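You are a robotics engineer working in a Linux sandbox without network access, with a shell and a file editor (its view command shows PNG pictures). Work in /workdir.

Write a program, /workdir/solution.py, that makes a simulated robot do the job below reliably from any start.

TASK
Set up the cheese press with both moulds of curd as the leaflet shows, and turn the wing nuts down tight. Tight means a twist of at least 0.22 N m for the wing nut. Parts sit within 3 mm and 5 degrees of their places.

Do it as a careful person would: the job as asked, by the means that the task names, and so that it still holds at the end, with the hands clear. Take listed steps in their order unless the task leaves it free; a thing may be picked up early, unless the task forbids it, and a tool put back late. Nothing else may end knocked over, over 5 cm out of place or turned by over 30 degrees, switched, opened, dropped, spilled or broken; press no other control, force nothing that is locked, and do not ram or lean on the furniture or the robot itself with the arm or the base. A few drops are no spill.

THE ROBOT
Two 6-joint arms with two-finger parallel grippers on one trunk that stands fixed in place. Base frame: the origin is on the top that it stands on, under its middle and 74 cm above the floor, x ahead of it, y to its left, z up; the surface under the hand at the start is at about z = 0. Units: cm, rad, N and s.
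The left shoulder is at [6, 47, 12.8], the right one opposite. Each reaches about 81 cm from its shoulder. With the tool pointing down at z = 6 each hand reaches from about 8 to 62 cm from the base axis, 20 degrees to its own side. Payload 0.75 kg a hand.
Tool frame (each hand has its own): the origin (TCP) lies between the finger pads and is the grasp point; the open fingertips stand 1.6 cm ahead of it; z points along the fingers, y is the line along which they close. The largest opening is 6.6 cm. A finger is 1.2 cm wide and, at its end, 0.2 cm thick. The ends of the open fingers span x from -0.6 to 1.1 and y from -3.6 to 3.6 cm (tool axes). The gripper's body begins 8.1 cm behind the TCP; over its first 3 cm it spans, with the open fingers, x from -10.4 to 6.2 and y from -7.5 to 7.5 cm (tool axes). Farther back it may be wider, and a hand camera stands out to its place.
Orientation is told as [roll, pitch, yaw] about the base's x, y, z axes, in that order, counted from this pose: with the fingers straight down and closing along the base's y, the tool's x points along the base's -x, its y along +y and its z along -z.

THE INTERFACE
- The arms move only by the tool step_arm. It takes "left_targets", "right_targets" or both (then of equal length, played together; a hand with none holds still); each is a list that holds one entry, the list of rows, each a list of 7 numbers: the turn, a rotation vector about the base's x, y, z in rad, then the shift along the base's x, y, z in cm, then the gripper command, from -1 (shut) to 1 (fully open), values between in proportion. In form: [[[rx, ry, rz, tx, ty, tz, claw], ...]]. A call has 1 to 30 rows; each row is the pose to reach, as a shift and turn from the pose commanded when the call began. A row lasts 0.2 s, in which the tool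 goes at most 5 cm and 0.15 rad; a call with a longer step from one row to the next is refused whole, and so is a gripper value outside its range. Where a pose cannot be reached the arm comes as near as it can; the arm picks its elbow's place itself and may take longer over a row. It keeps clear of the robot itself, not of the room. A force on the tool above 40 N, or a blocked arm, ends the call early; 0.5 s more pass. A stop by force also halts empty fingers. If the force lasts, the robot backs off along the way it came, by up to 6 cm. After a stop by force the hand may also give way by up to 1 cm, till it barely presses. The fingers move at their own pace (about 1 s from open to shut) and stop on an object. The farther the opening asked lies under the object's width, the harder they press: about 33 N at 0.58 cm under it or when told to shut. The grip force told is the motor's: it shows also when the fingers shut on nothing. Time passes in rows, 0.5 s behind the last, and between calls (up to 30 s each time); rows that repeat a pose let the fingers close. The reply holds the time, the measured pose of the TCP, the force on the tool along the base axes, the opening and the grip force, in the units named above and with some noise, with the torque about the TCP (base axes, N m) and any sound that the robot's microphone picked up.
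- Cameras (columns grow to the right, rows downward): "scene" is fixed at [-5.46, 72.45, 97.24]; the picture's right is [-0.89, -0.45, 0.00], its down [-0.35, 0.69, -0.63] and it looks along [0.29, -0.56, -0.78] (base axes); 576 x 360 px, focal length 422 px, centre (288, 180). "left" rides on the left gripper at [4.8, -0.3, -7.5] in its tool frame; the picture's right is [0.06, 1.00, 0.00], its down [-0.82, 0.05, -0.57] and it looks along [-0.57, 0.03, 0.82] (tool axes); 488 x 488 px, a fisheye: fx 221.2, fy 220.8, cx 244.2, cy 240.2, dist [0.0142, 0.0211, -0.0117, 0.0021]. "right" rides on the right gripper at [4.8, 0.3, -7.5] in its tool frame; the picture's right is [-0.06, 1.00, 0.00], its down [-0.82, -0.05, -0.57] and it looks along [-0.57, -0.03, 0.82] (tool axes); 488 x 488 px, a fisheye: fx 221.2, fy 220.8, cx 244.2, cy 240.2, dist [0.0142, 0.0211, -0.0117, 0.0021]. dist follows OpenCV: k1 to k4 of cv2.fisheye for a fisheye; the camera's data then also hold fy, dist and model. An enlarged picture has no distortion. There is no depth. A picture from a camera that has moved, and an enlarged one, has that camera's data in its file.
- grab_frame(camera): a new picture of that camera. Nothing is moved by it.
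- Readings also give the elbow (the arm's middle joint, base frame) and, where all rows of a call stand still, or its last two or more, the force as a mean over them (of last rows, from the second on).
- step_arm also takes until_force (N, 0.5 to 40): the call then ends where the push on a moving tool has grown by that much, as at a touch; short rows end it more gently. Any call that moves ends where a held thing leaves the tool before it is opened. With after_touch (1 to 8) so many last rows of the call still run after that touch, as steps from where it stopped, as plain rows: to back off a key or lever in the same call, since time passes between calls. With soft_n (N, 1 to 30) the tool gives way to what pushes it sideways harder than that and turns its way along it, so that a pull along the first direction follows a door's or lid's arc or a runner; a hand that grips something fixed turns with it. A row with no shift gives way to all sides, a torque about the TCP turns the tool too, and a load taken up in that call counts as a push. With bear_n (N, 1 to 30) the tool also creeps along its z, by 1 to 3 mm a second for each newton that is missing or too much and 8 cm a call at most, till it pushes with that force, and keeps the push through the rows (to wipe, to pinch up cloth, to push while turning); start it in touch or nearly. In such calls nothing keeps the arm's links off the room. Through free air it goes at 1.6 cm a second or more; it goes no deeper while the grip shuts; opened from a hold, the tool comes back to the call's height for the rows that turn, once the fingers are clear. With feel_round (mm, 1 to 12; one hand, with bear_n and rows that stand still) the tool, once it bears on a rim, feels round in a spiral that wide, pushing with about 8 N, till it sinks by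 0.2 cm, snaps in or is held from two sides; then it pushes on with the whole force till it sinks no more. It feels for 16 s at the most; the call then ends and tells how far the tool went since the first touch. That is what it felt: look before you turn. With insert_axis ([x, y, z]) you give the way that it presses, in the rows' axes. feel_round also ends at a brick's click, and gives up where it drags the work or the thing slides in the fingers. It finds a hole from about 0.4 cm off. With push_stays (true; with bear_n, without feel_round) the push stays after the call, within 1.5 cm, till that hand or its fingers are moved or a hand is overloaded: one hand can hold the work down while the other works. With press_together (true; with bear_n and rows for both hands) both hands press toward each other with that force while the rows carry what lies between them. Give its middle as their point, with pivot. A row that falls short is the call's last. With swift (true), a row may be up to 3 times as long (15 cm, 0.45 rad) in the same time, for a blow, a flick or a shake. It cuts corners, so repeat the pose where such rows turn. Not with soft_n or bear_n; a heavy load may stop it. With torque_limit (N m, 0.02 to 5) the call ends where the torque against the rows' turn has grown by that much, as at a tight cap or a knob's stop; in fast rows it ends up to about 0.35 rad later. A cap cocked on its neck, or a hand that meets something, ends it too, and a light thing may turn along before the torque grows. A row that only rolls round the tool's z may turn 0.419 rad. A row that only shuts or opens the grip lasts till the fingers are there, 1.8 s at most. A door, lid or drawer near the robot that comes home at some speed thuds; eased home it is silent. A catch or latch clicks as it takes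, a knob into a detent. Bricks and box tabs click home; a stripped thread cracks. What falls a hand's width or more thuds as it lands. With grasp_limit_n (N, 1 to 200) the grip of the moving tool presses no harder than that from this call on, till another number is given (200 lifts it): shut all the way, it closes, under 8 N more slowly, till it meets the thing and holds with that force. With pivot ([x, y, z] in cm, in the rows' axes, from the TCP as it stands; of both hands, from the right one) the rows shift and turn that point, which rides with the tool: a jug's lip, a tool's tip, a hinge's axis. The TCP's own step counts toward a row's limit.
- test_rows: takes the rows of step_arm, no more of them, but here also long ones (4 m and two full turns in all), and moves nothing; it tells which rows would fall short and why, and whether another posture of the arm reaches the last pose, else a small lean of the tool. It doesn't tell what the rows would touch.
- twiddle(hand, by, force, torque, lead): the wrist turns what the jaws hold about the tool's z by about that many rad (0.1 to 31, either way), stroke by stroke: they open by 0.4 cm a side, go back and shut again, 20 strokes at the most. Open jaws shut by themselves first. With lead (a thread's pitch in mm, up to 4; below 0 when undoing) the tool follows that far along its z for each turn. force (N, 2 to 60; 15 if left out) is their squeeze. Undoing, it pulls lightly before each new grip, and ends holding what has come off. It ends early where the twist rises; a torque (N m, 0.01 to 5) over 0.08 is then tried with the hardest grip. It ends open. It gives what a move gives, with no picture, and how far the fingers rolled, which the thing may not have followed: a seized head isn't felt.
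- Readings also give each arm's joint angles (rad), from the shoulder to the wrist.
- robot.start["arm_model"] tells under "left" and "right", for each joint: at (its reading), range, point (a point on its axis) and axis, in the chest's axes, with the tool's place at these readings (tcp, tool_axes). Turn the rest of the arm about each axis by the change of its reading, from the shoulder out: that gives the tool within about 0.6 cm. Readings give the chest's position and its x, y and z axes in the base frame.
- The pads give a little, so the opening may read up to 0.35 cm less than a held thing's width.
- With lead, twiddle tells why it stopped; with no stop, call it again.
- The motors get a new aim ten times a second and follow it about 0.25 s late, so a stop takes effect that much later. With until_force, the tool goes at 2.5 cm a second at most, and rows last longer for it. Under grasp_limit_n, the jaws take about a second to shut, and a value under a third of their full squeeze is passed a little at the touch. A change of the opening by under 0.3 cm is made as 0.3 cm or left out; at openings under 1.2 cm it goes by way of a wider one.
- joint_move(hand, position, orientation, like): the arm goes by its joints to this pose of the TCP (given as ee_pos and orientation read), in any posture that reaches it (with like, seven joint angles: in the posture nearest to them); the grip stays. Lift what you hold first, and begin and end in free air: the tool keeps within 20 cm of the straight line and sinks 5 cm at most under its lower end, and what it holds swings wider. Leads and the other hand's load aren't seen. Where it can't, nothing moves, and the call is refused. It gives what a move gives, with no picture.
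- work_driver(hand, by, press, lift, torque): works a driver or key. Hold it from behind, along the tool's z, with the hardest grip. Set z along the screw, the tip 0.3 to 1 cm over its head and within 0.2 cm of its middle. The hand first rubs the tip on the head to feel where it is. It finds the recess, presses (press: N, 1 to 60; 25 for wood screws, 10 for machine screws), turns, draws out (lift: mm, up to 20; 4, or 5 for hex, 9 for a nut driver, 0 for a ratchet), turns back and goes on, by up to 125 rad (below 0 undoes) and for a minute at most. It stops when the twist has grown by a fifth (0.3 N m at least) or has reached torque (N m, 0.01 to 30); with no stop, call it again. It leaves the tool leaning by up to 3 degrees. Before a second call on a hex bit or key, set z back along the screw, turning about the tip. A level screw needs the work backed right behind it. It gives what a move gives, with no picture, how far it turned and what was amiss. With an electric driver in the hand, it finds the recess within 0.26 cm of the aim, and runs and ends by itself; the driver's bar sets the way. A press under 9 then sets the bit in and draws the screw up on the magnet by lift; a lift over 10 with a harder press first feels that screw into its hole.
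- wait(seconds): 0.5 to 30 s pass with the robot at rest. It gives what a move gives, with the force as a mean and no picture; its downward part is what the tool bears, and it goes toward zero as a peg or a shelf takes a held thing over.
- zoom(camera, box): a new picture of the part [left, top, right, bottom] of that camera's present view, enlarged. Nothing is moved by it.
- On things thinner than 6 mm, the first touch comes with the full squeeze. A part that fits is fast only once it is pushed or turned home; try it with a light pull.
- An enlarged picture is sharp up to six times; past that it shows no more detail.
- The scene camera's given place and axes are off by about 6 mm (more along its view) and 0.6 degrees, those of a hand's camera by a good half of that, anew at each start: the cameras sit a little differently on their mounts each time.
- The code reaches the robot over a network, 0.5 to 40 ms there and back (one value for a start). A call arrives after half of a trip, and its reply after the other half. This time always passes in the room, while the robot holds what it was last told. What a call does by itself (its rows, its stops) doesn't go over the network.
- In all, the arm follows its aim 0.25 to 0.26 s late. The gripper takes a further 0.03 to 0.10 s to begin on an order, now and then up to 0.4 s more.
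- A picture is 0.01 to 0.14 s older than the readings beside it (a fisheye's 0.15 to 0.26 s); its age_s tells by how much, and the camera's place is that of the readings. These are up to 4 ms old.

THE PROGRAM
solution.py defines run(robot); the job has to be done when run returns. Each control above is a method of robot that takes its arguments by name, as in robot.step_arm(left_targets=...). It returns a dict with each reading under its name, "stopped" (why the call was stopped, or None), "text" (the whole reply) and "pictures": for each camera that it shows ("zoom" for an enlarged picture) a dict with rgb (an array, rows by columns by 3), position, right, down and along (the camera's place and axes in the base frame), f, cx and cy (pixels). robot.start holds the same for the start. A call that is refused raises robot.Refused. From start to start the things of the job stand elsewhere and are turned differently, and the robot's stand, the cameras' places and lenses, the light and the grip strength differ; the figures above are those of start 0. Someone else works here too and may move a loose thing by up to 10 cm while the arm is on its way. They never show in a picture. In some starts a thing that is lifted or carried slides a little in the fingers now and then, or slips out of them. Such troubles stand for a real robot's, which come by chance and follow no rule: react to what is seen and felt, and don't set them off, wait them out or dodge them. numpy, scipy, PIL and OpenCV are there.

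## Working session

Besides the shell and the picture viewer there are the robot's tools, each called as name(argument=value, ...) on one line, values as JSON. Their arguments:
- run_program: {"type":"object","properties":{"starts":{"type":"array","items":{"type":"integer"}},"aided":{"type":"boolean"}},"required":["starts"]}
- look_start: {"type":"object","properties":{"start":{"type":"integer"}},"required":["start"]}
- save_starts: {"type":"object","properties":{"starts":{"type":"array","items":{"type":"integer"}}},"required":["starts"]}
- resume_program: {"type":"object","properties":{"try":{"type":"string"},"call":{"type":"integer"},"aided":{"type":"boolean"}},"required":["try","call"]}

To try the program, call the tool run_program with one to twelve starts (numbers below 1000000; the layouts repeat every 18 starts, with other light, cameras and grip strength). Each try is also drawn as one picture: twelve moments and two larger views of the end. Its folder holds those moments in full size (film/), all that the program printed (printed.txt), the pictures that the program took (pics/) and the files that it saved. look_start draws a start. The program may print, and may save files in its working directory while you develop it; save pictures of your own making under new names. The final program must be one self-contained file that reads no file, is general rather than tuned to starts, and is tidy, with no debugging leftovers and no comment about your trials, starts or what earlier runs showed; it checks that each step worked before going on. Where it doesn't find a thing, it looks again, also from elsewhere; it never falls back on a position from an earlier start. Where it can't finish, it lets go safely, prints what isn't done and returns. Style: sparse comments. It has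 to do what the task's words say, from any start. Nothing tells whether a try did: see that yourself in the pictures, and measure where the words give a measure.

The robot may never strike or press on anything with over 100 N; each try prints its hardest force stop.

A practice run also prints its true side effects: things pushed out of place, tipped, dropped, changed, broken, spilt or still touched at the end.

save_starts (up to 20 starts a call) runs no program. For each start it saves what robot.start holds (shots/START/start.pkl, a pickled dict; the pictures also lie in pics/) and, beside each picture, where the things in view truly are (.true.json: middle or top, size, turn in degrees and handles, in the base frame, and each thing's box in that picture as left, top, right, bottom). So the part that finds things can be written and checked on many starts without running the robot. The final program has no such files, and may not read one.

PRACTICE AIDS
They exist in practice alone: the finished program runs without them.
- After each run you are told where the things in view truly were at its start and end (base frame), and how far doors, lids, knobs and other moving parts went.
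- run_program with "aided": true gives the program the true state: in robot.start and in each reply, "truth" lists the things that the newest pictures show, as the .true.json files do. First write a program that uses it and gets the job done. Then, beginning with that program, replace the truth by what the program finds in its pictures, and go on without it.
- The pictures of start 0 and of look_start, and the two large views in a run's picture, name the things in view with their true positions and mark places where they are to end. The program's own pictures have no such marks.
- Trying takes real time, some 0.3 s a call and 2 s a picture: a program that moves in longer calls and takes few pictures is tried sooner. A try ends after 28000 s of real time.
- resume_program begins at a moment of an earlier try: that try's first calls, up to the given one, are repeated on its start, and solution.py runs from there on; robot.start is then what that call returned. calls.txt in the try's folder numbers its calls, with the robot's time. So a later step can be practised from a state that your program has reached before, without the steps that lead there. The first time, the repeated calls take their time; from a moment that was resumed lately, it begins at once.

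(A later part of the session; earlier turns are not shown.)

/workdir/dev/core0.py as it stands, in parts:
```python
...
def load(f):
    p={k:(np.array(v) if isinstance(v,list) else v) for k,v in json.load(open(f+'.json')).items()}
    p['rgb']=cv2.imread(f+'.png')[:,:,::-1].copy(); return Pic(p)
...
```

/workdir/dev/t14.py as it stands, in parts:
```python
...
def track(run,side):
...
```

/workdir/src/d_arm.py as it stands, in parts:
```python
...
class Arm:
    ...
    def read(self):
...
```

```bash
cd /workdir && cat src/e_find.py src/f_plan.py
```

```text
# ---------------------------------------------------------------- finding things

# Ranges of log(red / green) and log(blue / green), taken against the table's grey.
TINTS = {"blue": ((-1.5, -0.12), (0.1, 1.2)), "red": ((0.55, 3), (-0.7, 0.4)), "wood": ((0.1, 0.6), (-1.1, -0.2)),
         "brass": ((-0.15, 0.65), (-3, -0.3)), "curd": ((-0.15, 0.25), (-0.8, -0.07)), "grey": ((-0.2, 0.2), (-0.3, 0.25))}


def tinted(rgb, grey, colour):
    c = np.log((rgb + 8) / (grey + 8))
    (r0, r1), (b0, b1) = TINTS[colour]
    red, blue = c[..., 0] - c[..., 1], c[..., 2] - c[..., 1]
    return (red > r0) & (red < r1) & (blue > b0) & (blue < b1)


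def disc(radius):
    return cv2.getStructuringElement(cv2.MORPH_ELLIPSE, (2 * radius + 1,) * 2)


class Chart:
    """The table from above, as one picture shows it."""
    CELL = 0.25

    def __init__(self, picture, z, known=()):
        eye = picture.pose[:3, 3]
        low = np.maximum(eye[:2] - 1.4 * eye[2], (-6, -66))
        high = np.minimum(eye[:2] + 1.4 * eye[2], (62, 66))
        xs, ys = (np.arange(a, b, self.CELL) for a, b in zip(low, high))
        P = grid(xs, ys, [z]).reshape(len(xs), len(ys), 3)
        self.low, self.z = low, z
        self.rgb = picture.sample(picture.rgb, picture.project(P))
        few = P[1::3, 1::3]
        seen = picture.clear(few.reshape(-1, 3), known, 0.25).reshape(few.shape[:2]) & (norm(few - eye, axis=2) < 1.7 * eye[2])
        self.seen = cv2.erode(cv2.resize(seen.astype(np.uint8), P.shape[1::-1], interpolation=cv2.INTER_NEAREST), disc(2)) > 0
        self.grey = np.median(self.rgb[self.seen], 0) if self.seen.any() else np.full(3, 128.0)

    def patches(self, mask, close=2):
        """Middle, area, length, breadth and direction of each patch of the mask."""
        mask = cv2.morphologyEx((mask & self.seen).astype(np.uint8), cv2.MORPH_CLOSE, disc(close))
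        found = []
        for contour in cv2.findContours(mask, cv2.RETR_EXTERNAL, cv2.CHAIN_APPROX_NONE)[0]:
            corners = cv2.boxPoints(cv2.minAreaRect(contour))[:, ::-1] * self.CELL + self.low
            short, long = sorted((corners[1] - corners[0], corners[2] - corners[1]), key=norm)
            found.append((corners.mean(0), cv2.contourArea(contour) * self.CELL ** 2, norm(long), norm(short),
                          np.arctan2(long[1], long[0])))
        return sorted(found, key=lambda patch: -patch[1])


def search(picture, shape, pose, reach, step, swing=0.0, others=()):
    """The pose near the given one, on the same level, whose outline agrees best with the picture."""
    shifts = np.arange(-reach, reach + step / 2, step)
    yaws = np.linspace(-swing, swing, 2 * int(np.ceil(swing * shape.radius / step / 2)) + 1)
    nudges = grid([0], [0], yaws, shifts, shifts, [0])
    blur = 0.7 * step * picture.scale(apply(pose, shape.middle))
    scores = np.concatenate([picture.match(shape, pose, part, blur, others)
                             for part in np.array_split(nudges, len(nudges) // 4000 + 1)])
    return nudged(pose, nudges[scores.argmax()]), scores.max()


def home_in(picture, shape, pose, spread, blurs=(6, 4, 3, 2), others=()):
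    """Like search, but for all six freedoms: narrows a cloud of poses down to those that agree best."""
    random, mean = np.random.default_rng(0), np.zeros(6)
    for blur in blurs:
        nudges = random.multivariate_normal(mean, spread, 1500)
        best = nudges[np.argsort(-picture.match(shape, pose, nudges, blur, others))[:25]]
        mean, spread = best.mean(0), np.cov(best.T) + 0.1 * spread
    return nudged(pose, mean)


def camera_spread(picture, pose, angle, length):
    """How a thing seems to move when the camera's pose is that uncertain."""
    G = jacobian(lambda d: gap(picture.pose @ inv(nudged(picture.pose, d)) @ pose, pose), 6)[1]
    return G @ spread_of(angle, length) @ G.T


def find_press(picture):
    chart = Chart(picture, BASE_TOP)
    for middle, area, *_, yaw in chart.patches(tinted(chart.rgb, chart.grey, "wood"))[:2]:
        for quarter in (0, 1) if area > 120 else ():
            pose = search(picture, PRESS, flat(*middle, 0, wrap(yaw + quarter * np.pi / 2, np.pi)), 4, 0.7, 0.25)[0]
            pose = home_in(picture, PRESS, pose, spread_of((4, 4, 1.5), (0.5, 0.5, 1)))
            pose, cov, share, n = fit(picture, PRESS, pose, camera_spread(picture, pose, 3, 1.5), WIDE)
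            if share > 0.7 and n > 120:
                return pose, cov
    return None


def level_spread(shape, length):
    """How far a thing that stands on a known level may seem to be off."""
    return spread_of((1, 1, 10 if shape.period or shape is CARD else 0.01), (length, length, 0.25))


def find_card(picture):
    eye, tries = picture.pose[:3, 3], []
    for x, y in grid(np.arange(42, 75, 10), np.arange(-30, 31, 10) + eye[1]):
        if len(picture.outline(CARD, flat(x, y, 0, -np.pi / 2))) > 70:
            tries.append(search(picture, CARD, flat(x, y, 0, -np.pi / 2), 5, 1, 0.4))
    for pose, _ in sorted(tries, key=lambda t: -t[1])[:3]:
        pose, _, share, n = fit(picture, CARD, pose, level_spread(CARD, 2), WIDE[3:])
        if share > 0.7 and n > 80:
            return pose
    return None


def seeds(chart, shape):
    """Places and turns at which such a thing might stand."""
    if shape is NUT:
        light = np.log(chart.rgb.mean(2) + 20)
        rough = np.abs(light - cv2.medianBlur((light * 40).astype(np.uint8), 25) / 40) > 0.13
        coloured = cv2.dilate((~tinted(chart.rgb, chart.grey, "grey")).astype(np.uint8), disc(3)) > 0
        mask = rough & ~coloured
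    else:
        mask = tinted(chart.rgb, chart.grey, shape.colour)
    low, high = {PAN: (40, 320), BAR: (25, 190), MOULD: (3, 90), FOLLOWER: (8, 70)}.get(shape, (0.7, 22))
    return [flat(*middle, 0, yaw) for middle, area, length, _, yaw in chart.patches(mask, 1)
            if low < area < high and length < 4 * shape.radius + 3][:8]


def coloured_like(picture, shape, pose, grey, others):
    P = apply(pose, shape.skin)
    P = P[picture.clear(P, others)]
    if shape is not MOULD:
        P = P[picture.clear(P, [(pose, shape.solids)])]
    return len(P) > 2 and tinted(picture.sample(picture.rgb, picture.project(P)[None])[0], grey, shape.colour).mean() > 0.22


def on_bare_table(picture, shape, pose, grey, others):
    P = apply(pose, circle(shape.radius + 0.6, 0, 24)[:, :3])
    P = P[picture.clear(P, [*others, (pose, shape.solids)], 0.3)]
    rgb = picture.sample(picture.rgb, picture.project(P)[None])[0] if len(P) else np.zeros((1, 3))
    return np.mean(tinted(rgb, grey, "grey") & (rgb.sum(1) > 0.45 * grey.sum())) > 0.72


def in_view(picture, shape, pose, others):
    return len(picture.outline(shape, pose, others)) / max(1, len(shape.outline(apply(inv(pose), picture.pose[:3, 3]))))


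def merit(picture, shape, pose, share, others):
    """How strongly the picture bears out a fitted pose, from 0 to 1."""
    agrees = picture.match(shape, pose, np.zeros((1, 6)), (picture.focal[0] / 221) ** 0.5, others)[0]
    return (share + agrees) / 2


def spot(picture, shape, guess, reach, others=()):
    """Find a standing part near a guess; gives its pose and the merit of that."""
    step = max(0.035 * shape.radius, 0.1 * reach, 1.2 / picture.scale(guess[:3, 3]))
    swing = 0 if not shape.period else np.pi / 2 if shape is NUT else 0.2
    pose, _ = search(picture, shape, guess, reach, step, swing, others)
    reaches = np.clip(np.array(NEAR) / 4 * step * picture.scale(pose[:3, 3]), 1.5, None)
    pose, _, share, _ = fit(picture, shape, pose, level_spread(shape, 2 * step), reaches, others)
    return pose, merit(picture, shape, pose, share, others)


# ---------------------------------------------------------------- planning

# Height of the fingertips on the part, its width there, the spare opening, the squeeze, and where it is taken.
Grip = collections.namedtuple("Grip", "tip width spare force spots", defaults=[((0, 0, 0),)])
GRIPS = {PAN: Grip(1.0, 0.28, 1.8, 30, ((0, 4.84, 0), (0, 4.84, np.pi))), MOULD: Grip(3.1, 5.8, 0.8, 20),
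         FOLLOWER: Grip(2.5, 2.8, 1.8, 30), BAR: Grip(0.45, 3.6, 2.0, 40), SPRING: Grip(1.2, 2.15, 1.8, 20),
         COLLAR: Grip(0.2, 2.55, 1.8, 30), NUT: Grip(0.8, 4.32, 1.4, 30, ((0, 0, np.pi / 2),))}
RELEASE, LOOK = 0.9, 3.5
Plan = collections.namedtuple("Plan", "cost arm hold take give")


def holds(shape, lean):
    """The part's pose in the tool's frame, for each way to take it."""
    grip = GRIPS[shape]
    pad = frame((0 if shape is NUT else 0.25, 0, FINGERTIP - 0.5))
    height = grip.tip + 0.5 * (np.cos(lean) + abs(np.sin(lean)))
    return [pad @ inv(hand_pose((x, y, height), yaw, lean)) for x, y, yaw in grip.spots]


class Space:
    """The things that a hand has to keep clear of."""

    def __init__(self, things):
        self.clouds = [apply(pose, shape.shell) for pose, shape in things]
        self.points = np.vstack(self.clouds)
        self.owner = np.repeat(np.arange(len(things)), [len(c) for c in self.clouds])

    def room(self, tool, width, load=None):
        """The distance of each thing from the hand and what it holds."""
        near = norm(self.points - apply(tool, (0, 0, -5)), axis=1) < 22
        P, room = apply(inv(tool), self.points[near]), np.full(len(self.clouds), 9.0)
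        distances = [s.outside(P) - 0.5 for s in HAND] + [s.outside(P) for s in fingers(round(min(width, 6.6), 1))]
        if load is not None:
            distances += [s.outside(apply(inv(load[1]), P)) for s in load[0].solids]
        np.minimum.at(room, self.owner[near], np.min(distances, 0))
        return room


def raised(arm, q, height):
    """Joint angles from q up to a height, drawing in where the arm is too short."""
    path, T = [q], arm.tool(q)
    while T[2, 3] < height - 0.01:
        T = shifted(T, UP * min(2, height - T[2, 3]))
        inward = (arm.chain.shoulder - T[:3, 3]) * (1, 1, 0)
        for _ in range(6):
            q = arm.solve(T, path[-1], 0.02)
            if q is not None:
                break
            T = shifted(T, inward / norm(inward) * np.sign(norm(inward) - 30))
        else:
            return None
        path.append(q)


def route(arm, goal, space):
    """Legs of joint angles that rise, swing over and sink to the goal, as low as is safe."""
    load = arm.load and (arm.load.shape, arm.hold)
    ends = [arm.pose, arm.tool(goal)]
    allowed = [0.7 * space.room(T, arm.width, load) - 0.1 for T in ends]
    lowest = min(T[2, 3] for T in ends)

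    def safe(q):
        T = arm.tool(q)
        needed = np.minimum(2.2, np.min([a + 0.4 * norm(T[:2, 3] - E[:2, 3]) for a, E in zip(allowed, ends)], 0))
        return T[2, 3] > min(lowest, 9) - 0.5 and np.all(space.room(T, arm.width, load) > needed)

    def swing(*stops):
        return [np.linspace(a, b, int(np.abs(b - a) @ (30, 30, 20, 12, 12, 7)) + 2)[1:] for a, b in zip(stops, stops[1:])]

    for detour, height in itertools.product((False, True), np.r_[0, np.arange(lowest + 3, 36, 3)]):
        up, down = raised(arm, arm.q, height), raised(arm, goal, height)
        if up is None or down is None or not all(map(safe, [*up[1:], *down])):
            continue
        ways = [swing(up[-1], down[-1])]
        home = arm.solve(hand_pose((22, arm.sign * 28, max(height, lowest)), 0))
        if detour and home is not None:
            ways = [swing(up[-1], np.r_[home[:5], up[-1, 5]], np.r_[home[:5], down[-1, 5]], down[-1]),
                    swing(up[-1], home, down[-1])]
        for legs in ways:
            if all(safe(q) for leg in legs for q in leg):
                return [leg for leg in (up[1:], *legs, down[-2::-1]) if len(leg)]
    raise Trouble("there is no free way for the hand")


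def stance(arm, space, pose, period, hold, width, rise, shunned):
    """The cost and tool pose of the best way to stand over a part's place."""
    best = (np.inf, None)
    for yaw in np.arange(0, 6.2, period or np.pi / 12):
        T = pose @ flat(0, 0, 0, yaw) @ inv(hold)
        top = arm.solve(shifted(T, UP * rise), margin=0.09)
        q = None if top is None else arm.solve(T, top, 0.09)
        if q is None:
            continue
        cost = 0.05 * q[5] ** 2 + q[3] ** 2 + 0.15 / (min(q[2], top[2]) - 0.2) ** 2
        cost += sum(4 for other, S in shunned if other is arm and norm(gap(T, S) * (4, 4, 4, 1, 1, 1)) < 2.5)
        if cost < best[0]:
            room = np.min([space.room(shifted(T, UP * z), width) for z in np.linspace(0, rise, 4)], 0)
            cost += np.sum((0.8 / (room + 0.1)) ** 2) if room.min() > 0.12 else np.inf
            best = min(best, (cost, T), key=lambda option: option[0])
    return best


def plan(arms, space, shape, source, target, rise, period, shunned, leans=(0, 10, -10, 20, -20, 30, 40)):
    """The best way for one arm to take a part from source to target; its cost is infinite if there is none."""
    grip, best = GRIPS[shape], Plan(np.inf, None, None, None, None)
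    for lean, arm in itertools.product(leans, arms):
        for hold in holds(shape, rad(lean)) if (lean / 14) ** 2 < best.cost else ():
            taking, take = stance(arm, space, source, shape.period, hold, grip.width + grip.spare,
                                  shape.height - grip.tip + LOOK - 1, shunned)
            if taking + (lean / 14) ** 2 < best.cost:
                giving, give = stance(arm, space, target, period, hold, grip.width + RELEASE, rise, shunned)
                best = min(best, Plan(taking + giving + (lean / 14) ** 2, arm, hold, take, give), key=lambda p: p.cost)
    return best
```

```bash
cd /workdir && cat src/g_bench.py src/h_job.py
```

```text
# ---------------------------------------------------------------- the bench

class Part:
    def __init__(self, shape):
        self.shape, self.pose, self.found, self.seated = shape, None, False, False


class Bench:
    """Knows what stands where, and moves the hands about among it."""
    VIEWS = ((15, 24), (32, 24), (28, 44), (42, 16), (10, 6), (36, 0), (10, 32), (44, 38), (22, 56), (22, 34))
    GLOVE = Shape("hand", [circle(1, 0, 4)], HAND + fingers(6.6))

    def __init__(self, robot):
        self.rig = Rig(robot)
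        self.arms, self.active, self.card, self.grey = self.rig.arms, list(self.rig.arms), None, {}
        self.parts = [Part(s) for s in (PAN, BAR, FOLLOWER, FOLLOWER, MOULD, MOULD, SPRING, SPRING, COLLAR, COLLAR, NUT, NUT)]
        self.stand = Shape("stand", [circle(1, 0, 4)], [drum(6, 0, 12, (-1, 0)), drum(4, 12, 45, (-3, 0))] + [
            drum(r, 0, z, arm.chain.shoulder[:2]) for arm in self.arms for r, z in ((10, 1.5), (6.5, 18))])

    def things(self, *without):
        known = [(np.eye(4), self.stand), (self.rig.press if self.rig.guess.any() else None, PRESS), (self.card, CARD)]
        known += [(part.pose, part.shape) for part in self.parts if part not in without]
        return [(pose, shape) for pose, shape in known if pose is not None and shape not in without]

    def others(self, *without):
        """What may hide a thing from the camera."""
        doubtful = [part for part in self.parts if not part.found]
        held = [(arm.pose @ arm.hold, arm.load.shape) for arm in self.arms if arm.load not in (None, *without)]
        return [(pose, shape.solids) for pose, shape in self.things(*without, *doubtful) + held]

    def travel(self, arm, goal, *without):
        for other in self.arms:
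            if other is not arm and other in self.active:
                self.park(other)
        self.go(arm, goal, *without)
        self.active = [arm]

    def go(self, arm, goal, *without):
        q = arm.solve(goal, margin=0.03)
        if q is None:
            raise Trouble("a pose is out of reach")
        space = Space(self.things(*without) + [(other.pose, self.GLOVE) for other in self.arms if other is not arm])
        for leg in route(arm, q, space):
            if not arm.follow(leg):
                raise Trouble(f"the {arm.side} hand was stopped on its way")
        if norm(gap(goal, arm.pose) * (10, 10, 10, 1, 1, 1)) > 2.5:
            raise Trouble(f"the {arm.side} hand did not get there")

    def park(self, arm):
        self.go(arm, hand_pose(arm.chain.shoulder * (1, 1, 0) + (16, 3 * arm.sign, 28), 0))
        self.active = [other for other in self.active if other is not arm]

    def view(self, arm, point, height, yaw=0.0, lean=0.0):
        """A picture from above a point, or from as near to that as the arm gets."""
        spot_ = np.r_[point[:2], height] + (4 - height * np.tan(lean)) * np.array([np.cos(yaw), np.sin(yaw), 0])
        inward = (arm.chain.shoulder - spot_) * (1, 1, 0)
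        space = Space(self.things())
        for pull in range(0, 30, 2):
            T = hand_pose(spot_ + pull * inward / norm(inward), yaw, lean)
            if arm.solve(T, margin=0.12) is not None and space.room(T, arm.width).min() > 2.5:
                self.travel(arm, T)
                return arm.look()
        return None

    def calibrate(self, arm):
        """Learn the arm's friction and errors, and the press's place, from several sides."""
        rig, sign = self.rig, arm.sign
        self.view(arm, (20, sign * 4), 28)
        arm.feel_play()
        picture = arm.look(apply(arm.pose, UP / 2), 10)
        picture.blockers = []
        pose, cov, share, _ = fit(picture, finger_outline(arm.width), picture.tool,
                                  camera_spread(picture, picture.tool, 0.6, 0.5), (24, 18) + WIDE)
        say("fingers", share, gap(pose, picture.tool)[3:])  #D
        if share > 0.5:
            rig.note(picture, None, pose, cov)
        for x, y, yaw in ((20, 4, 0), (28, 4, 0), (24, 12, 1.4), (12, 4, 0), (36, 8, 0.5), (22, -8, 1.2), (24, 22, 0)):
            picture = self.view(arm, (x, sign * y), 28, -sign * yaw)
            sighting = picture and find_press(picture)
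            if sighting:
                break
        else:
            raise Trouble("the press was not found")
        pose, cov = sighting
        if not rig.guess.any():
            rig.assume(pose)
        rig.note(picture, PRESS, pose @ flat(0, 0, 0, np.pi * (pose[:3, 0] @ rig.press[:3, 0] < 0)), cov)
        sightings = 0
        for y, z, yaw, lean in ((10, 24, 1.2, 0), (4, 22, 2.4, 0), (2, 22, 0.1, 0), (4, 21, 0.7, -0.3), (16, 21, 1.5, 0),
                                (-6, 22, 1.3, 0.45), (6, 25, 1.9, 0), (0, 25, 0.5, 0.2), (8, 24, 0, 0)):
            picture = self.view(arm, rig.press[:2, 3] + (0, sign * y), z, -sign * yaw, lean)
            if picture is None:
                continue
            spread = camera_spread(picture, rig.press, 1.5, 1)
            pose, cov, share, n = fit(picture, PRESS, rig.press, spread, WIDE)
            if share < 0.78:
                pose = home_in(picture, PRESS, rig.press, spread + spread_of(2.5, 0.5))
                pose, cov, share, n = fit(picture, PRESS, pose, spread, WIDE)
            say("sight", share, n, gap(pose, rig.press)[3:])  #D
            if share > 0.72 and n > 100:
                rig.note(picture, PRESS, pose, cov)
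                sightings += 1
            if sightings == 6:
                return
        if sightings < 3:
            raise Trouble(f"the {arm.side} hand's camera could not be matched to the press")

    def find_leaflet(self):
        for arm, y in itertools.product(self.arms, (26, 44, 8)):
            self.travel(arm, hand_pose((20, arm.sign * y, 28), 0, 0.85))
            self.card = find_card(arm.look())
            if self.card is not None:
                return

    def confirm(self, picture, part, guess, reach, shown=0.3):
        """Find a part near a guess; small parts have to show in an enlarged picture too."""
        shape, others, grey = part.shape, self.others(part), self.grey[picture.arm]
        needed = {NUT: 0.58, PAN: 0.62, BAR: 0.78}.get(shape, 0.7)
        pose, worth = spot(picture, shape, guess, reach, others)
        if (worth < needed - 0.18 or in_view(picture, shape, pose, others) < shown
                or not coloured_like(picture, shape, pose, grey, others)
                or shape is NUT and not on_bare_table(picture, shape, pose, grey, others)):
            return False
        rough = worth  #D
        if shape.radius < 4:
            picture = picture.arm.look(apply(pose, shape.middle), 2 * shape.radius + 3)
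            pose, worth = spot(picture, shape, pose, 0.4, others)
        say("confirm", shape.name, pose[:3, 3], np.degrees(yaw_of(pose)), rough, worth)  #D
        if shown < 0.5: snap("confirm", picture, (shape, pose, others))  #D
        if worth > needed:
            part.pose, part.found = pose, True
        return worth > needed

    def review(self, picture):
        """Look in a fresh picture for the parts that are missing."""
        for shape in dict.fromkeys(part.shape for part in self.parts if self.missing(part)):
            chart = Chart(picture, shape.height / 2, self.others())
            self.grey[picture.arm] = chart.grey
            for guess in seeds(chart, shape):
                wanted = [part for part in self.parts if part.shape is shape and self.missing(part)]
                taken = any(part.found and part.pose is not None and part.shape is shape
                            and norm(part.pose[:2, 3] - guess[:2, 3]) < shape.radius + 1 for part in self.parts)
                if wanted and not taken and picture.scale(guess[:3, 3]) > 4.4:
                    part = min(wanted, key=lambda p: 99 if p.pose is None else norm(p.pose[:2, 3] - guess[:2, 3]))
                    self.confirm(picture, part, guess, min(5, 1 + 0.8 * shape.radius), 0.7)

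    def missing(self, part):
        return not part.found and all(arm.load is not part for arm in self.arms)

    def seek(self, parts, near=None):
        """Look from place after place till these parts are found."""
        views = [(arm, np.array([x, arm.sign * y])) for some in (self.VIEWS[:3], self.VIEWS[3:])
                 for arm in self.arms for x, y in some]
        if near is not None:
            views.sort(key=lambda view: norm(view[1] - near[:2]) + 5 * (view[0] not in self.active))
        for yaw, (arm, point) in itertools.product((0, 1.3), views):
            if all(part.found for part in parts):
                return
            picture = self.view(arm, point, 27 - 5 * yaw, -arm.sign * yaw)
            if picture is not None:
                self.review(picture)
        lost = [part.shape.name for part in parts if not part.found]
        if lost:
            raise Trouble("not found: " + ", ".join(lost))


# ---------------------------------------------------------------- the job

# A part's place: on what (None for the table), where on that, and how high above it the part begins to engage.
Seat = collections.namedtuple("Seat", "base place entry")


def nearest_turn(pose, period, like):
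    """The pose turned about its axis, as far as its symmetry lets it, to be like another."""
    angle = yaw_of(inv(pose) @ like)
    return pose @ flat(0, 0, 0, angle - (wrap(angle, period) if period else 0))


class Job(Bench):
    def __init__(self, robot):
        super().__init__(robot)
        self.shunned = []

    def place_of(self, seat):
        return (np.eye(4) if seat.base is None else self.rig.press if seat.base is PRESS else seat.base.pose) @ seat.place

    def choose(self, part, seat):
        """A plan for the part and the seat that it leads to, which may be a place where the other hand takes over."""
        shape, target = part.shape, self.place_of(seat)
        space, period = Space(self.things(part)), None if shape is NUT else shape.period
        leans = {"leans": (0,)} if shape is NUT else {}
        direct = plan(self.arms, space, shape, part.pose, target, seat.entry + LOOK, period, self.shunned, **leans)
        best, cost = (direct, seat), direct.cost
        if direct.cost < np.inf and tilt_of(direct.hold) > rad(175):
            return best
        points = space.points[space.points[:, 2] < 12, :2]
        free = [(min(6, norm(points - p, axis=1).min() - shape.radius), p) for p in grid(range(8, 46, 3), range(-12, 13, 4))]
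        free.sort(key=lambda f: 0.25 * max(norm(f[1] - arm.chain.shoulder[:2]) for arm in self.arms) - f[0])
        for point in [p for room, p in free if room > 2][:4]:
            for first, second in itertools.permutations(self.arms):
                for yaw in (0, 0.8, 1.6, 2.4) if shape.period else (0,):
                    stop = flat(*point, 0, yaw)
                    on = plan([second], space, shape, stop, target, seat.entry + LOOK, period, self.shunned, (0,))
                    if on.cost + 2.5 < cost:
                        to = plan([first], space, shape, part.pose, stop, LOOK, shape.period, self.shunned)
                        if to.cost + on.cost + 2.5 < cost:
                            best, cost = (to, Seat(None, stop, 0)), to.cost + on.cost + 2.5
        if cost == np.inf:
            raise Trouble(f"no hand can bring the {shape.name} to its place")
        return best

    def approach(self, part, seat):
        """Bring an open hand over the part, wherever that is by now."""
        shape, grip = part.shape, GRIPS[part.shape]
        for _ in range(5):
            self.seek([part], None if part.pose is None else part.pose[:3, 3])
            chosen, stop = self.choose(part, seat)
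            arm, known = chosen.arm, part.pose
            say("plan", shape.name, arm.side, chosen.cost, "lean", 180 - np.degrees(tilt_of(chosen.hold)), "relay" * (stop is not seat), chosen.take[:3, 3], chosen.give[:3, 3])  #D
            if abs(arm.width - grip.width - grip.spare) > 0.25:
                arm.grip(grip.width + grip.spare)
            try:
                self.travel(arm, shifted(chosen.take, UP * (shape.height - grip.tip + LOOK - 1)))
            except Trouble:
                self.shunned.append((arm, chosen.take))
                raise
            picture = arm.look()
            self.grey.setdefault(arm, Chart(picture, 0, self.others()).grey)
            if not self.confirm(picture, part, known, 1.2):
                part.found = False
                self.review(picture)
            elif norm(gap(part.pose, known)[3:5]) < 1.3:
                seen = flat(*part.pose[:3, 3], yaw_of(part.pose))
                take = nearest_turn(seen, shape.period, chosen.take @ chosen.hold) @ inv(chosen.hold)
                return chosen._replace(take=take), stop
        raise Trouble(f"the {shape.name} was not where it had been seen")

    def feel_load(self, arm):
        """See how the part lies in the fingers now."""
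        part, shape = arm.load, arm.load.shape
        if arm.width < GRIPS[shape].width - 0.6 or arm.width < 0.02:
            self.lose(arm)
        guess = arm.pose @ arm.hold
        picture = arm.look(apply(guess, shape.middle), 2 * shape.radius + 2) if shape.radius < 4 else arm.look()
        axes = np.kron(np.eye(2), picture.tool[:3, :3])
        spin = 2 if shape.period else 0.01
        pivot = jacobian(lambda d: gap(nudged(picture.tool, axes @ d) @ arm.hold, guess), 6)[1]
        spread = pivot @ spread_of((1, 3, spin), (0.25, 0.08, 0.25)) @ pivot.T
        pose, _, share, n = fit(picture, shape, guess, spread, WIDE)
        worth = merit(picture, shape, pose, share, ())
        if worth < 0.7:
            start = home_in(picture, shape, guess, 6 * spread, np.array((6, 4, 3, 2)) * picture.focal[0] / 221)
            other, _, share, n = fit(picture, shape, start, 3 * spread, WIDE)
            pose, worth = max((pose, worth), (other, merit(picture, shape, other, share, ())), key=lambda f: f[1])
        say("hold", shape.name, arm.width, worth, n, np.degrees(gap(inv(picture.tool) @ pose, arm.hold)[:3]), gap(inv(picture.tool) @ pose, arm.hold)[3:])  #D
        snap("hold", picture, (shape, pose))  #D
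        if worth < 0.45:
            raise Trouble(f"the {shape.name} does not lie well in the fingers")
        arm.hold = inv(picture.tool) @ pose

    def lose(self, arm):
        part, part.pose, part.found, arm.load = arm.load, arm.pose @ arm.hold, False, None
        part.pose = flat(*part.pose[:2, 3], 0, yaw_of(part.pose))
        raise Trouble(f"the {part.shape.name} slipped out of the fingers")

    def take(self, part, chosen):
        arm, grip = chosen.arm, GRIPS[part.shape]
        depth = part.shape.height - grip.tip
        arm.move(shifted(chosen.take, UP * (depth + 0.6)), speed=2)
        arm.settle(shifted(chosen.take, UP * (depth + 0.3)), 0.08)
        for z in np.linspace(depth + 0.3, 0, int(depth / 0.7) + 2)[1:]:
            arm.settle(shifted(chosen.take, UP * z), 0.08, tries=1 if z else 4)
        say("take", gap(chosen.take, arm.pose)[3:])  #D
        if norm(gap(chosen.take, arm.pose)[3:]) > 0.4:
            part.found = False
            raise Trouble(f"the fingers did not get round the {part.shape.name}")
        hold = inv(arm.pose) @ chosen.take @ chosen.hold
        hold[1, 3] = chosen.hold[1, 3]
        arm.grip(0, grip.force)
        arm.load, arm.hold, part.pose = part, hold, None
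        arm.move(shifted(arm.pose, UP * 2), speed=1.5)
        self.feel_load(arm)

    def sight_seat(self, arm, seat):
        """The seat's pose as this hand's camera sees it from here."""
        if seat.base is None:
            return seat.place
        shape, pose = (PRESS, self.rig.press) if seat.base is PRESS else (seat.base.shape, seat.base.pose)
        others, picture = self.others(seat.base), arm.look()
        spread = camera_spread(picture, pose, 0.5, 0.25) + (0 if shape is PRESS else spread_of((0.5, 0.5, 0.5), 0.1))
        pose, cov, share, n = fit(picture, shape, pose, spread, WIDE[3:], others)
        say("seat", shape.name, share, n, (pose @ seat.place - self.place_of(seat))[:3, 3])  #D
        snap("seat", picture, (shape, pose, others))  #D
        if share < 0.45:
            raise Trouble(f"the {shape.name} was not seen clearly")
        if arm.load.shape.radius < 4:
            picture = arm.look(apply(pose @ seat.place, UP * seat.entry), 2 * arm.load.shape.radius + 3)
            closer, _, share, n = fit(picture, shape, pose, 2 * cov + spread_of(0.1, 0.04), WIDE[3:], others)
            say(" close", share, n, (closer @ seat.place - pose @ seat.place)[:3, 3])  #D
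            snap("close", picture, (shape, closer, others))  #D
            pose = closer if share > 0.5 else pose
        return pose @ seat.place

    def lower(self, arm, goal, entry, within=0.04):
        """Steer the part into its seat and go on till it rests; gives the height at which it stopped."""
        foot = arm.hold[:3, 3]
        arm.move(shifted(goal, UP * (entry + 0.9)), speed=1.5)
        arm.settle(shifted(goal, UP * (entry + 0.5)), 2 * within, foot, 4)
        arm.settle(shifted(goal, UP * (entry + 0.15)), within, foot)
        say("entry", np.degrees(gap(goal, arm.pose)[:3]), apply(goal, foot) - apply(arm.pose, foot))  #D
        arm.strain, aimed, z = np.zeros(6), arm.q, gap(arm.pose, goal)[5]
        while z > -0.7 and gap(arm.pose, goal)[5] - z < 0.3:
            z -= 0.3 if z > entry - 0.5 or z < 0.7 else 0.6
            q = arm.solve(shifted(goal, UP * z), aimed, 0.0)
            if q is None:
                raise Trouble("the seat is out of reach")
            lead = np.clip(arm.slack + 4 * (q - aimed), -arm.play, arm.play) - arm.slack
            going, aimed = arm.aim([(q - aimed + lead) / 2, q - aimed + lead]), q
            say("  down", z, apply(arm.pose, foot) - apply(goal, foot), arm.force, arm.stopped or "")  #D
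            if not going:
                break
        return gap(arm.pose, goal)[5]

    def give(self, chosen, seat):
        arm, part = chosen.arm, chosen.arm.load
        shape, period = part.shape, None if part.shape is NUT else part.shape.period
        place = chosen.give @ chosen.hold
        for attempt in range(4):
            self.travel(arm, shifted(place @ inv(arm.hold), UP * (seat.entry + LOOK)))
            self.feel_load(arm)
            place = nearest_turn(self.sight_seat(arm, seat), period, arm.pose @ arm.hold)
            left = self.lower(arm, place @ inv(arm.hold), seat.entry)
            say("left", left, arm.strain * 1e3)  #D
            if left < 0.25 or shape is NUT or seat.base is None:
                break
            arm.aim([-arm.strain] * 2)
            arm.move(shifted(place @ inv(arm.hold), UP * (seat.entry + 1)), speed=1.5)
        else:
            raise Trouble(f"the {shape.name} did not go into its place")
        if shape is NUT and seat.base is not None:
            return
        arm.aim([-arm.strain] * 2)
        self.let_go(arm, seat.entry)

    def let_go(self, arm, entry):
        part, shape = arm.load, arm.load.shape
        part.pose, arm.load = arm.pose @ arm.hold, None
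        arm.grip(GRIPS[shape].width + RELEASE)
        arm.move(shifted(arm.pose, UP * max(entry + 1, shape.height - GRIPS[shape].tip + 2)), speed=1.5)
        picture = arm.look(apply(part.pose, shape.middle), 2 * shape.radius + 2) if shape.radius < 4 else arm.look()
        others = self.others(part)
        pose, _, share, n = fit(picture, shape, part.pose, spread_of((1.5, 1.5, 1.5 if shape.period else 0.01), 0.2), WIDE[3:], others)
        say("placed", shape.name, share, n, np.degrees(gap(pose, part.pose)[:3]), gap(pose, part.pose)[3:], pose[:3, 3])  #D
        snap("placed", picture, (shape, pose, others))  #D
        part.pose = pose

    def install(self, shape, seat):
        part = min((p for p in self.parts if p.shape is shape and not p.seated), key=lambda p: norm(p.pose[:2, 3] - self.place_of(seat)[:2, 3]))
        while True:
            chosen, stop = self.approach(part, seat)
            self.take(part, chosen)
            self.give(chosen, stop)
            if stop is seat:
                part.seated = True
                return part

    def work(self):
        self.park(self.arms[0])
        for arm in self.arms[::-1]:
            self.calibrate(arm)
        self.find_leaflet()
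        self.seek(self.parts)
        pan = self.install(PAN, Seat(PRESS, flat(0, 0, 1.9), BASE_TOP - 1.9))
        rings = sorted(RINGS, key=lambda at: apply(pan.pose, (*at, 0))[1])
        moulds = [self.install(MOULD, Seat(pan, flat(*at, 0.3), 0.35)) for at in rings]
        for mould in moulds:
            self.install(FOLLOWER, Seat(mould, flat(0, 0, 3.1), 2.1))
        self.install(BAR, Seat(PRESS, flat(0, 0, 9.3), ROD_TIP - 9.3))
        for shape, z in ((SPRING, 11.3), (COLLAR, 14.3)):
            for at in RODS:
                self.install(shape, Seat(PRESS, flat(*at, z), ROD_TIP - z))
```

```bash
cd /workdir && cat dev/debug.py dev/main.py dev/ed.py dev/off.py dev/c3.py dev/t14.py; ls runs; ls runs/010* | head -50
```

```text
# ================================================================ development aids (not in the final program)
import pickle as _pickle, time as _time
np.set_printoptions(precision=2, suppress=True, linewidth=220)
_LOG, _NOTES = [], []


class _Recorder:
    def __init__(self, robot):
        self._robot, self.start, self.Refused, self.n = robot, robot.start, robot.Refused, 0
        _LOG.append((0, "start", {}, _strip(robot.start)))

    def __getattr__(self, name):
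        def call(**k):
            r = getattr(self._robot, name)(**k)
            self.n += 1
            _LOG.append((self.n, name, k, _strip(r)))
            return r
        return call


def _strip(r):
    r = dict(r)
    r["pictures"] = {c: {k: v for k, v in p.items() if k != "rgb"} for c, p in r.get("pictures", {}).items()}
    return r


def say(*a):
    _NOTES.append(f"[{len(_LOG) - 1}] " + " ".join(f"{v:.2f}" if isinstance(v, float) else str(v) for v in a))


def draw(p, items, scale=1):
    im = cv2.resize(np.clip(p.rgb, 0, 255).astype(np.uint8)[:, :, ::-1].copy(), None, fx=scale, fy=scale, interpolation=cv2.INTER_CUBIC)
    for (shape, pose, *o), col in zip(items, itertools.cycle([(0, 255, 0), (255, 0, 255), (0, 255, 255), (255, 255, 0)])):
        E = p.outline(shape, pose, *o)
        if len(E):
            for u in p.project(apply(pose, E[:, :3])):
                cv2.circle(im, tuple((u * scale * 4 - 2).astype(int)), 4, col, -1, shift=2)
    return im


def _finish():
    _pickle.dump(_LOG, open("log.pkl", "wb"))
    open("notes.txt", "w").write("\n".join(_NOTES) + "\n")


_SNAPS = [0]


def snap(tag, p, *items):
    _SNAPS[0] += 1
    cv2.imwrite(f"s{len(_LOG) - 1:04d}_{tag}.jpg", draw(p, items))


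def run(robot):
    job = Job(_Recorder(robot))
    try:
        job.work()
    except Trouble as t:
        print("TROUBLE", t)
        say("TROUBLE", t)
    finally:
        _finish()
def sub(f,a,b,n=1):
    f='/workdir/src/'+f
    s=open(f).read(); assert a in s,(f,a); open(f,'w').write(s.replace(a,b) if n==0 else s.replace(a,b,n))
def between(f,a,b,new):
    f='/workdir/src/'+f
    s=open(f).read(); i=s.index(a); j=s.index(b,i+1) if b else len(s); open(f,'w').write(s[:i]+new+s[j:])
import sys,pickle,glob,os; sys.path[:0]=['/workdir','/workdir/dev']
exec(''.join(open(f).read() for f in sorted(glob.glob('/workdir/src/*.py')))+open('/workdir/dev/debug.py').read())
from mont import mont
from scipy.optimize import least_squares
def loadlog(run):
    L=pickle.load(open(f'/workdir/runs/{run}/log.pkl','rb'))
    files=sorted((f for f in glob.glob(f'/workdir/runs/{run}/pics/*.png') if not os.path.basename(f).startswith('000_')),key=lambda f:int(os.path.basename(f).split('_')[0]))
    for e,f in zip([e for e in L[1:] if e[3]['pictures']],files): FILES[run,e[0]]=f
    return L
FILES={}
def withrgb(run,entry):
    n,name,k,r=entry;r=dict(r);r['pictures']={c:dict(p,rgb=cv2.imread(FILES[run,n] if n else f'/workdir/runs/{run}/pics/000_{c}.png')[:,:,::-1].copy()) for c,p in r['pictures'].items()};return r
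def rigof(run,state):
    L=loadlog(run)
    class R: start=withrgb(run,L[0])
    rig=Rig(R);rig.state=state
    for a in rig.arms: a.errors=state[rig.share(a)[:-3]]
    return rig,L
def picof(run,rig,L,n):
    e=L[n];side=e[2]['camera'];arm=rig.arms[side=='right'];p=Picture(list(withrgb(run,e)['pictures'].values())[0])
    last=[x for x in L[:n] if 'left_ee_pos' in x[3]][-1][3]
    p.arm=arm;p.width=last[side+'_grip_width'];p.q=arm.chain.refine(p.told@inv(arm.eye),np.array(last[side+'_joint angles'])[Chain.JOINTS]);p.n=n
    return arm.locate(p)
def survey(run):
    state,views=pickle.load(open(f'/workdir/runs/{run}/views.pkl','rb'))
    rig,L=rigof(run,state)
    return rig,[(tag,picof(run,rig,L,n)) for tag,n in views]
import json
def truth(start):
    f=glob.glob(f'/workdir/shots/{start%18}/**/*scene*.true.json',recursive=True)[0]
    return json.load(open(f))
class End(Exception): pass
class Replay:
    Refused=type('Refused',(Exception,),{})
    def __init__(self,run,stop=10**9):
        self.run,self.L,self.n,self.stop=run,loadlog(run),0,stop; self.start=withrgb(run,self.L[0]); _LOG[:]=[self.L[0]]
    def __getattr__(self,name):
        def call(**k):
            self.n+=1
            if self.n>=len(self.L) or self.n>self.stop or self.L[self.n][1]!=name: raise End(f'{self.n} {name}')
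            _LOG.append(self.L[self.n])
            return withrgb(self.run,self.L[self.n])
        return call
def replay(run,stop=10**9):
    os.makedirs('/workdir/tmp/r',exist_ok=True); os.chdir('/workdir/tmp/r')
    job=Job(Replay(run,stop))
    try: job.work()
    except (End,Trouble) as e: print('ended',repr(e)); job.tb=e.__traceback__
    os.chdir('/workdir')
    return job
def pic(job,n):
    r=job.rig.robot; return picof(r.run,job.rig,r.L,n)
def sub(f,a,b,n=1):
    s=open(f).read(); assert a in s,(f,a); open(f,'w').write(s.replace(a,b) if n==0 else s.replace(a,b,n))


def run(robot):
    robot = _Recorder(robot)
    try:
        rig = Rig(robot); out = []
        for arm in rig.arms:
            s = arm.sign
            for p in ((25, s * 2, 20), (25, s * 25, 12)):
                robot.joint_move(hand=arm.side, position=[20, s * 44, 28], orientation=[0, 0, 0])
                rig.reply = robot.joint_move(hand=arm.side, position=list(p), orientation=[0, 0, 0]); arm.read()
                C = hand_pose(p, 0); qa = arm.chain.refine(C, arm.q)
                say(arm.side, rig.reply[arm.side + '_ee_pos'], rig.reply[arm.side + '_orientation'], (qa - arm.q) * 1e3)
                steps = [3] * 12 + [0] * 2 + [-3] * 14 + [0] * 2 + [10, 10, 10, 10, 0, -10, -10, -10, -10, -10, 0, 0]
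                for d in steps:
                    qa = qa + d * 1e-3 * np.array([1, 1.5, -1, 1, 1, 1])
                    N = arm.chain.pose(qa); row = [*map(float, gap(N, C)), 1.0]; C = N
                    rig.reply = robot.step_arm(**{arm.side + '_targets': [[row] * 2]}); arm.read()
                    out.append((arm.side, p, d, qa, arm.q))
            robot.joint_move(hand=arm.side, position=[20, s * 44, 28], orientation=[0, 0, 0])
        _pickle.dump(out, open('o.pkl', 'wb'))
    finally:
        _finish()
exec(open('/workdir/dev/off.py').read())
def track(run,side):
    rig,L=rigof(run,np.zeros(37)); arm=rig.arms[side=='right']
    q=arm.q.copy(); C=frame(arm.chain.pose(q)[:3,3],(0,np.pi,0)); qa=arm.chain.refine(C,q); out=[]
    for n,name,k,r in L[1:]:
        if side+'_ee_pos' not in r: continue
        rig.reply=r; arm.read()
        if side+'_targets' in k:
            C=nudged(C,np.array(k[side+'_targets'][0][-1][:6])); new=arm.chain.refine(C,arm.q)
            out.append((n,len(k[side+'_targets'][0]),new-qa,arm.q-q,new-arm.q,arm.q.copy(),r['time_s'])); qa=new
        q=arm.q.copy()
    return out
if __name__=='__main__':
  np.set_printoptions(precision=1)
  for o in track(sys.argv[1],sys.argv[2]):
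    if int(sys.argv[3])<=o[0]<=int(sys.argv[4]): print(o[0],o[1],'cmd',' '.join('%6.1f'%x for x in o[2]*1e3),' got',' '.join('%6.1f'%x for x in o[3]*1e3),' lag',' '.join('%5.1f'%x for x in o[4]*1e3))
002_start0
003_start7
004_start25
004_start43
004_start7
005_start4
005_start61
005_start7
006_start7
007_start108
007_start109
007_start110
007_start111
007_start112
007_start113
007_start114
007_start115
007_start116
008_start117
008_start118
008_start119
008_start120
008_start121
008_start122
008_start123
008_start124
008_start125
009_start0
010_start0
011_start6
calls.txt
film
film.png
log.pkl
notes.txt
pics
printed.txt
s0086_confirm.jpg
s0093_hold.jpg
s0099_hold.jpg
s0100_seat.jpg
s0118_placed.jpg
s0124_confirm.jpg
s0137_hold.jpg
s0141_hold.jpg
s0142_seat.jpg
s0143_close.jpg
s0162_hold.jpg
s0163_seat.jpg
s0164_close.jpg
s0178_hold.jpg
s0179_seat.jpg
s0180_close.jpg
s0198_hold.jpg
s0199_seat.jpg
s0200_close.jpg
solution.py
```

View /workdir/start0/pics/000_scene.png

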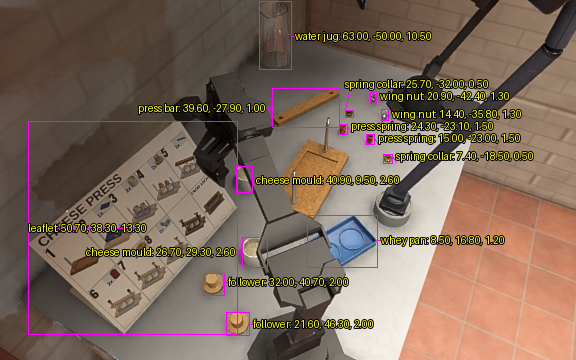

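```bash
cd /workdir && cat runs/010_start0/notes.txt | head -120; python - <<'E'
import pickle
L=pickle.load(open('runs/010_start0/log.pkl','rb'))
print(L[100][3].keys()); print(L[110][3]['text'][:1500])
E
```

```text
[10] fingers 1.00 [-0.08 -0.05  0.4 ]
[14] sight 0.88 241 [-0.16  0.24  0.09]
[16] sight 0.96 196 [-0.01 -0.   -0.  ]
[18] sight 0.93 254 [0.13 0.04 0.05]
[20] sight 0.84 164 [-0.14 -0.06  0.  ]
[22] sight 0.91 265 [-0.01  0.15  0.04]
[24] sight 0.90 170 [ 0.02  0.03 -0.04]
[34] fingers 1.00 [ 0.16  0.12 -0.24]
[38] sight 0.89 213 [-0.02  0.07  0.15]
[40] sight 0.98 195 [0.01 0.06 0.07]
[42] sight 0.94 254 [ 0.12 -0.12  0.07]
[44] sight 0.96 162 [-0.02  0.12 -0.08]
[46] sight 0.93 265 [-0.07 -0.04  0.05]
[48] sight 0.91 169 [-0.03 -0.15  0.05]
[52] confirm whey pan [ 8.89 16.7  -0.71] 61.10 0.83 0.83
[53] confirm follower [21.76 46.73  0.14] 48.36 0.82 0.92
[54] confirm mould [27.13 29.84 -0.01] 45.00 0.91 0.95
[55] confirm wing nut [ 6.22  0.46 -0.02] 73.92 0.43 0.37
[56] confirm wing nut [13.86 23.59  0.05] 151.22 0.56 0.63
[57] confirm wing nut [43.64 12.23  0.01] 160.19 0.51 0.50
[60] confirm follower [32.16 41.09  0.15] 116.56 0.82 0.90
[61] confirm mould [41.41  9.99 -0.02] 94.40 0.90 0.93
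[62] confirm wing nut [17.06 21.86  0.02] 140.94 0.46 0.45
[67] confirm bar [ 40.46 -27.56   0.02] 63.39 0.94 0.94
[68] confirm spring [ 25.15 -22.78   0.  ] -0.00 0.82 0.92
[69] confirm spring [ 15.82 -22.7    0.13] -0.00 0.97 0.96
[70] confirm collar [ 26.5  -31.67   0.21] 135.00 0.87 0.94
[71] confirm wing nut [ 15.31 -35.59  -0.06] 96.42 0.60 0.75
[81] confirm collar [  8.28 -18.11   0.01] 90.00 0.92 0.97
[81] plan whey pan left 2.42 lean 0.00  [ 4.51 18.78  1.95] [20.69  0.09  4.56]
[86] confirm whey pan [ 9.3  17.01 -0.65] 60.88 0.75 0.75
[90] take [-0.06  0.01  0.01]
[93] hold whey pan 0.23 0.73 73 [-1.53 -0.47 -0.19] [-0.04  0.11 -0.37]
[99] hold whey pan 0.23 0.71 71 [-0.05  1.65 -0.72] [ 0.02  0.03 -0.11]
[100] seat press 1.00 25 [-0.02 -0.02  0.24]
[110] entry [-0.2   0.05 -0.07] [-0.03 -0.11 -0.72]
[111]   down 0.41 [ 0.02 -0.09  0.63] [ 1.1 -1.4 -0.1] 
[112]   down 0.11 [ 0.02 -0.14  0.33] [ 0.8 -0.3 -0.3] 
[113]   down -0.19 [ 0.05 -0.2   0.06] [ 0.7 -0.1  1.3] 
[114]   down -0.49 [ 0.04 -0.28 -0.01] [ 0.6 -0.3  1.6] 
[114] left -0.02 [ 0.    2.44  7.26  0.   -6.23 -8.32]
[118] placed whey pan 0.50 115 [ 0.33 -0.45  0.34] [ 0.11 -0.02 -0.14] [25.62  0.02  1.87]
[118] plan mould left 1.67 lean 0.00  [41.49  9.77  4.74] [25.5  -3.99  6.98]
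[124] confirm mould [41.3   9.99  0.05] 94.40 0.87 0.84
[134] take [-0.03  0.05 -0.1 ]
[137] hold mould 5.74 0.72 91 [ 0.13 -0.17 -0.06] [-0.09  0.03  0.  ]
[141] hold mould 5.74 0.71 93 [-0.   -0.07 -0.03] [ 0.  0. -0.]
[142] seat whey pan 0.51 99 [-0.15 -0.09 -0.04]
[143]  close 0.62 21 [-0.03  0.01  0.03]
[156] entry [-0.59 -0.05  0.1 ] [ 0.06 -0.12 -0.59]
[157]   down 0.29 [ 0.03 -0.11  0.56] [ 1.  -1.9  6.8] 
[158]   down -0.01 [ 0.02 -0.13  0.54] [-1.4  3.8  6.5] 
[158] left 0.54 [-0.76  2.21  6.25  1.33 -5.79 -0.45]
[162] hold mould 5.74 0.66 93 [ 0.11  0.13 -0.11] [ 0.01 -0.01  0.04]
[163] seat whey pan 0.51 112 [-0.23  0.14  0.  ]
[164]  close 0.62 21 [ 0.01 -0.02  0.03]
[172] entry [-0.55  0.12  0.17] [ 0.02  0.02 -0.51]
[173]   down 0.21 [-0.02 -0.23  0.49] [ 2.3 -5.2  1. ] 
[174]   down -0.09 [-0.02 -0.26  0.46] [ 0.1 -0.6  3.1] 
[174] left 0.46 [-1.18 -1.57  5.2   0.   -5.31 -1.8 ]
[178] hold mould 5.74 0.71 91 [-0.02 -0.5  -0.  ] [-0.04  0.   -0.06]
[179] seat whey pan 0.60 112 [-0.15  0.18  0.02]
[180]  close 0.62 21 [-0.01  0.   -0.02]
[192] entry [-0.45  0.07 -0.05] [ 0.01  0.04 -0.64]
[193]   down 0.34 [ 0.01 -0.12  0.62] [ 1.  -3.3 -0.5] 
[194]   down 0.04 [ 0.05 -0.2   0.59] [ 1.9 -4.   3.4] 
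[194] left 0.59 [-2.21  0.    9.13  3.36 -5.94 -2.72]
[198] hold mould 5.74 0.73 93 [-0.14 -0.73 -0.07] [-0.04  0.01 -0.01]
[199] seat whey pan 0.65 110 [-0.15  0.12  0.01]
[200]  close 0.75 20 [ 0.01 -0.02  0.02]
[213] entry [0.58 0.19 0.08] [ 0.03  0.05 -0.53]
[214]   down 0.23 [0.03 0.07 0.53] [-0.7  2.9  3.2] 
[215]   down -0.07 [ 0.06 -0.02  0.53] [-1.1  4.1  4.4] 
[215] left 0.53 [ 0.   10.16  1.5   0.   -3.32 -2.95]
[217] TROUBLE the mould did not go into its place
dict_keys(['stopped', 'text', 'taken', 'truth', 'pictures'])
time_s: 144.8
left_ee_pos: [20.04, 0.23, 5.51]
left_orientation: [-0.105, -0.035, -1.524]
left_wrist_force: [1.1, -2.7, -2.1]
left_torque: [-0.06, 0.0, -0.02]
left_grip_width: 0.23
left_finger_force: 32.2
left_joint angles: [1.234, 0.539, 0.0, 1.377, 0.117, 1.225, -0.332]
left_elbow: [12.79, 27.6, 35.51]
right_ee_pos: [20.45, -49.79, 27.85]
right_orientation: [0.047, 0.024, 0.016]
right_wrist_force: [0.1, -0.2, 0.1]
right_torque: [0.01, 0.01, -0.04]
right_grip_width: 6.61
right_finger_force: 0.1
right_joint angles: [-0.244, -0.656, 0.0, 1.97, 0.042, 1.864, -0.25]
right_elbow: [-7.2, -43.71, 40.19]
left joints allow a turn about the tool's z of: [2.618, -3.316]
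chest position: [-0.01, -0.0, 12.81]
chest axes: [[1.0, 0.0, 0.0], [0.0, 1.0, 0.0], [0.0, 0.0, 1.0]]
```

```bash
cd /workdir && cat > dev/t15.py <<'E'
exec(open('/workdir/dev/t14.py').read().split("if __name__")[0])
np.set_printoptions(precision=1)
for run in sorted(os.listdir('runs')):
    if run[:3] not in ('007','008'): continue
    for side in ('left','right'):
        o=track(run,side)
        sw=[x for x in o if x[1]==3 and 0.035<abs(x[2][0])<0.045]
        lost=[np.abs(x[2])-np.sign(x[2])*x[3] for x in sw[:4]]
        print(run,side,len(sw),np.mean(lost,0)/2*1e3)
E
python dev/t15.py
```

```text
007_start108 left 4 [ 2.9 13.9  1.2  1.7  4.8  4.6]
007_start108 right 4 [ 2.1 12.4  6.4  1.5  4.8  4.1]
007_start109 left 4 [ 4.2 12.9  2.1  1.2  2.5  3.7]
007_start109 right 4 [ 4.8 13.   4.4  0.4  3.9  4.1]
007_start110 left 4 [ 4.5 11.7  4.8  2.1  2.4  6.5]
007_start110 right 4 [ 4.3 17.6 -3.1  2.9  6.5  5. ]
007_start111 left 4 [ 2.  11.5  5.7  1.4  0.3  3.2]
007_start111 right 4 [ 0.8 16.6 -0.4  2.9  7.6  2.5]
007_start112 left 4 [ 5.5 11.9  7.6  2.2  1.2  6.1]
007_start112 right 4 [ 4.2 13.   3.7  0.5  2.8  6.1]
007_start113 left 4 [ 4.3 13.4  1.7  2.1  3.3  4.5]
007_start113 right 4 [ 3.3 11.4  6.7  2.9  1.9  3.7]
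007_start114 left 4 [ 3.8 11.3  4.5  3.   2.1  5.7]
007_start114 right 4 [ 3.6 11.3  5.2  2.2  2.   4.6]
007_start115 left 4 [ 3.8 14.8  1.7  0.9  3.9  4.5]
007_start115 right 4 [ 4.  10.  10.2  1.1  0.8  4.1]
007_start116 left 4 [ 1.7 10.4  9.2  1.8 -1.5  5.5]
007_start116 right 4 [4.1 9.1 6.  2.9 1.  5.4]
008_start117 left 4 [ 2.9 14.4 -0.8  1.7  6.6  7.5]
008_start117 right 4 [ 4.1 13.4  2.2  0.   5.4  3.4]
008_start118 left 4 [ 1.6 13.4  4.9  3.8  3.9  3.8]
008_start118 right 4 [ 4.3 13.9  3.   2.9  4.4  8.1]
008_start119 left 4 [ 4.7 13.7  1.5  1.4  5.1  5.9]
008_start119 right 4 [ 3.2 13.4  2.7  2.2  3.2  4.4]
008_start120 left 4 [ 4.4 13.9  2.2  1.   3.5  4.2]
008_start120 right 4 [ 4.3 15.8 -1.8  0.9  7.6  7.7]
008_start121 left 0 nan
008_start121 right 4 [ 3.8 13.6  2.1  2.9  4.5  4.4]
008_start122 left 4 [ 4.7 11.1  7.5  0.5  1.   4.4]
008_start122 right 4 [ 4.2 12.   7.1  2.   2.5  5.7]
008_start123 left 4 [ 3.8 12.9  2.7  2.   3.7  3.4]
008_start123 right 4 [ 2.8 11.1  6.3  1.3  1.2  5.5]
008_start124 left 4 [ 3.8 11.4  7.1  3.   2.   2.9]
008_start124 right 4 [ 4.2 11.1  5.3  2.   3.7  3.6]
008_start125 left 4 [ 5.1 14.9  1.9  2.4  6.3  5.5]
008_start125 right 4 [4.4 9.9 4.6 0.2 4.6 8.6]
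numpy/_core/fromnumeric.py:3860: RuntimeWarning: Mean of empty slice.
  return _methods._mean(a, axis=axis, dtype=dtype,
numpy/_core/_methods.py:144: RuntimeWarning: invalid value encountered in scalar divide
  ret = ret.dtype.type(ret / rcount)
```

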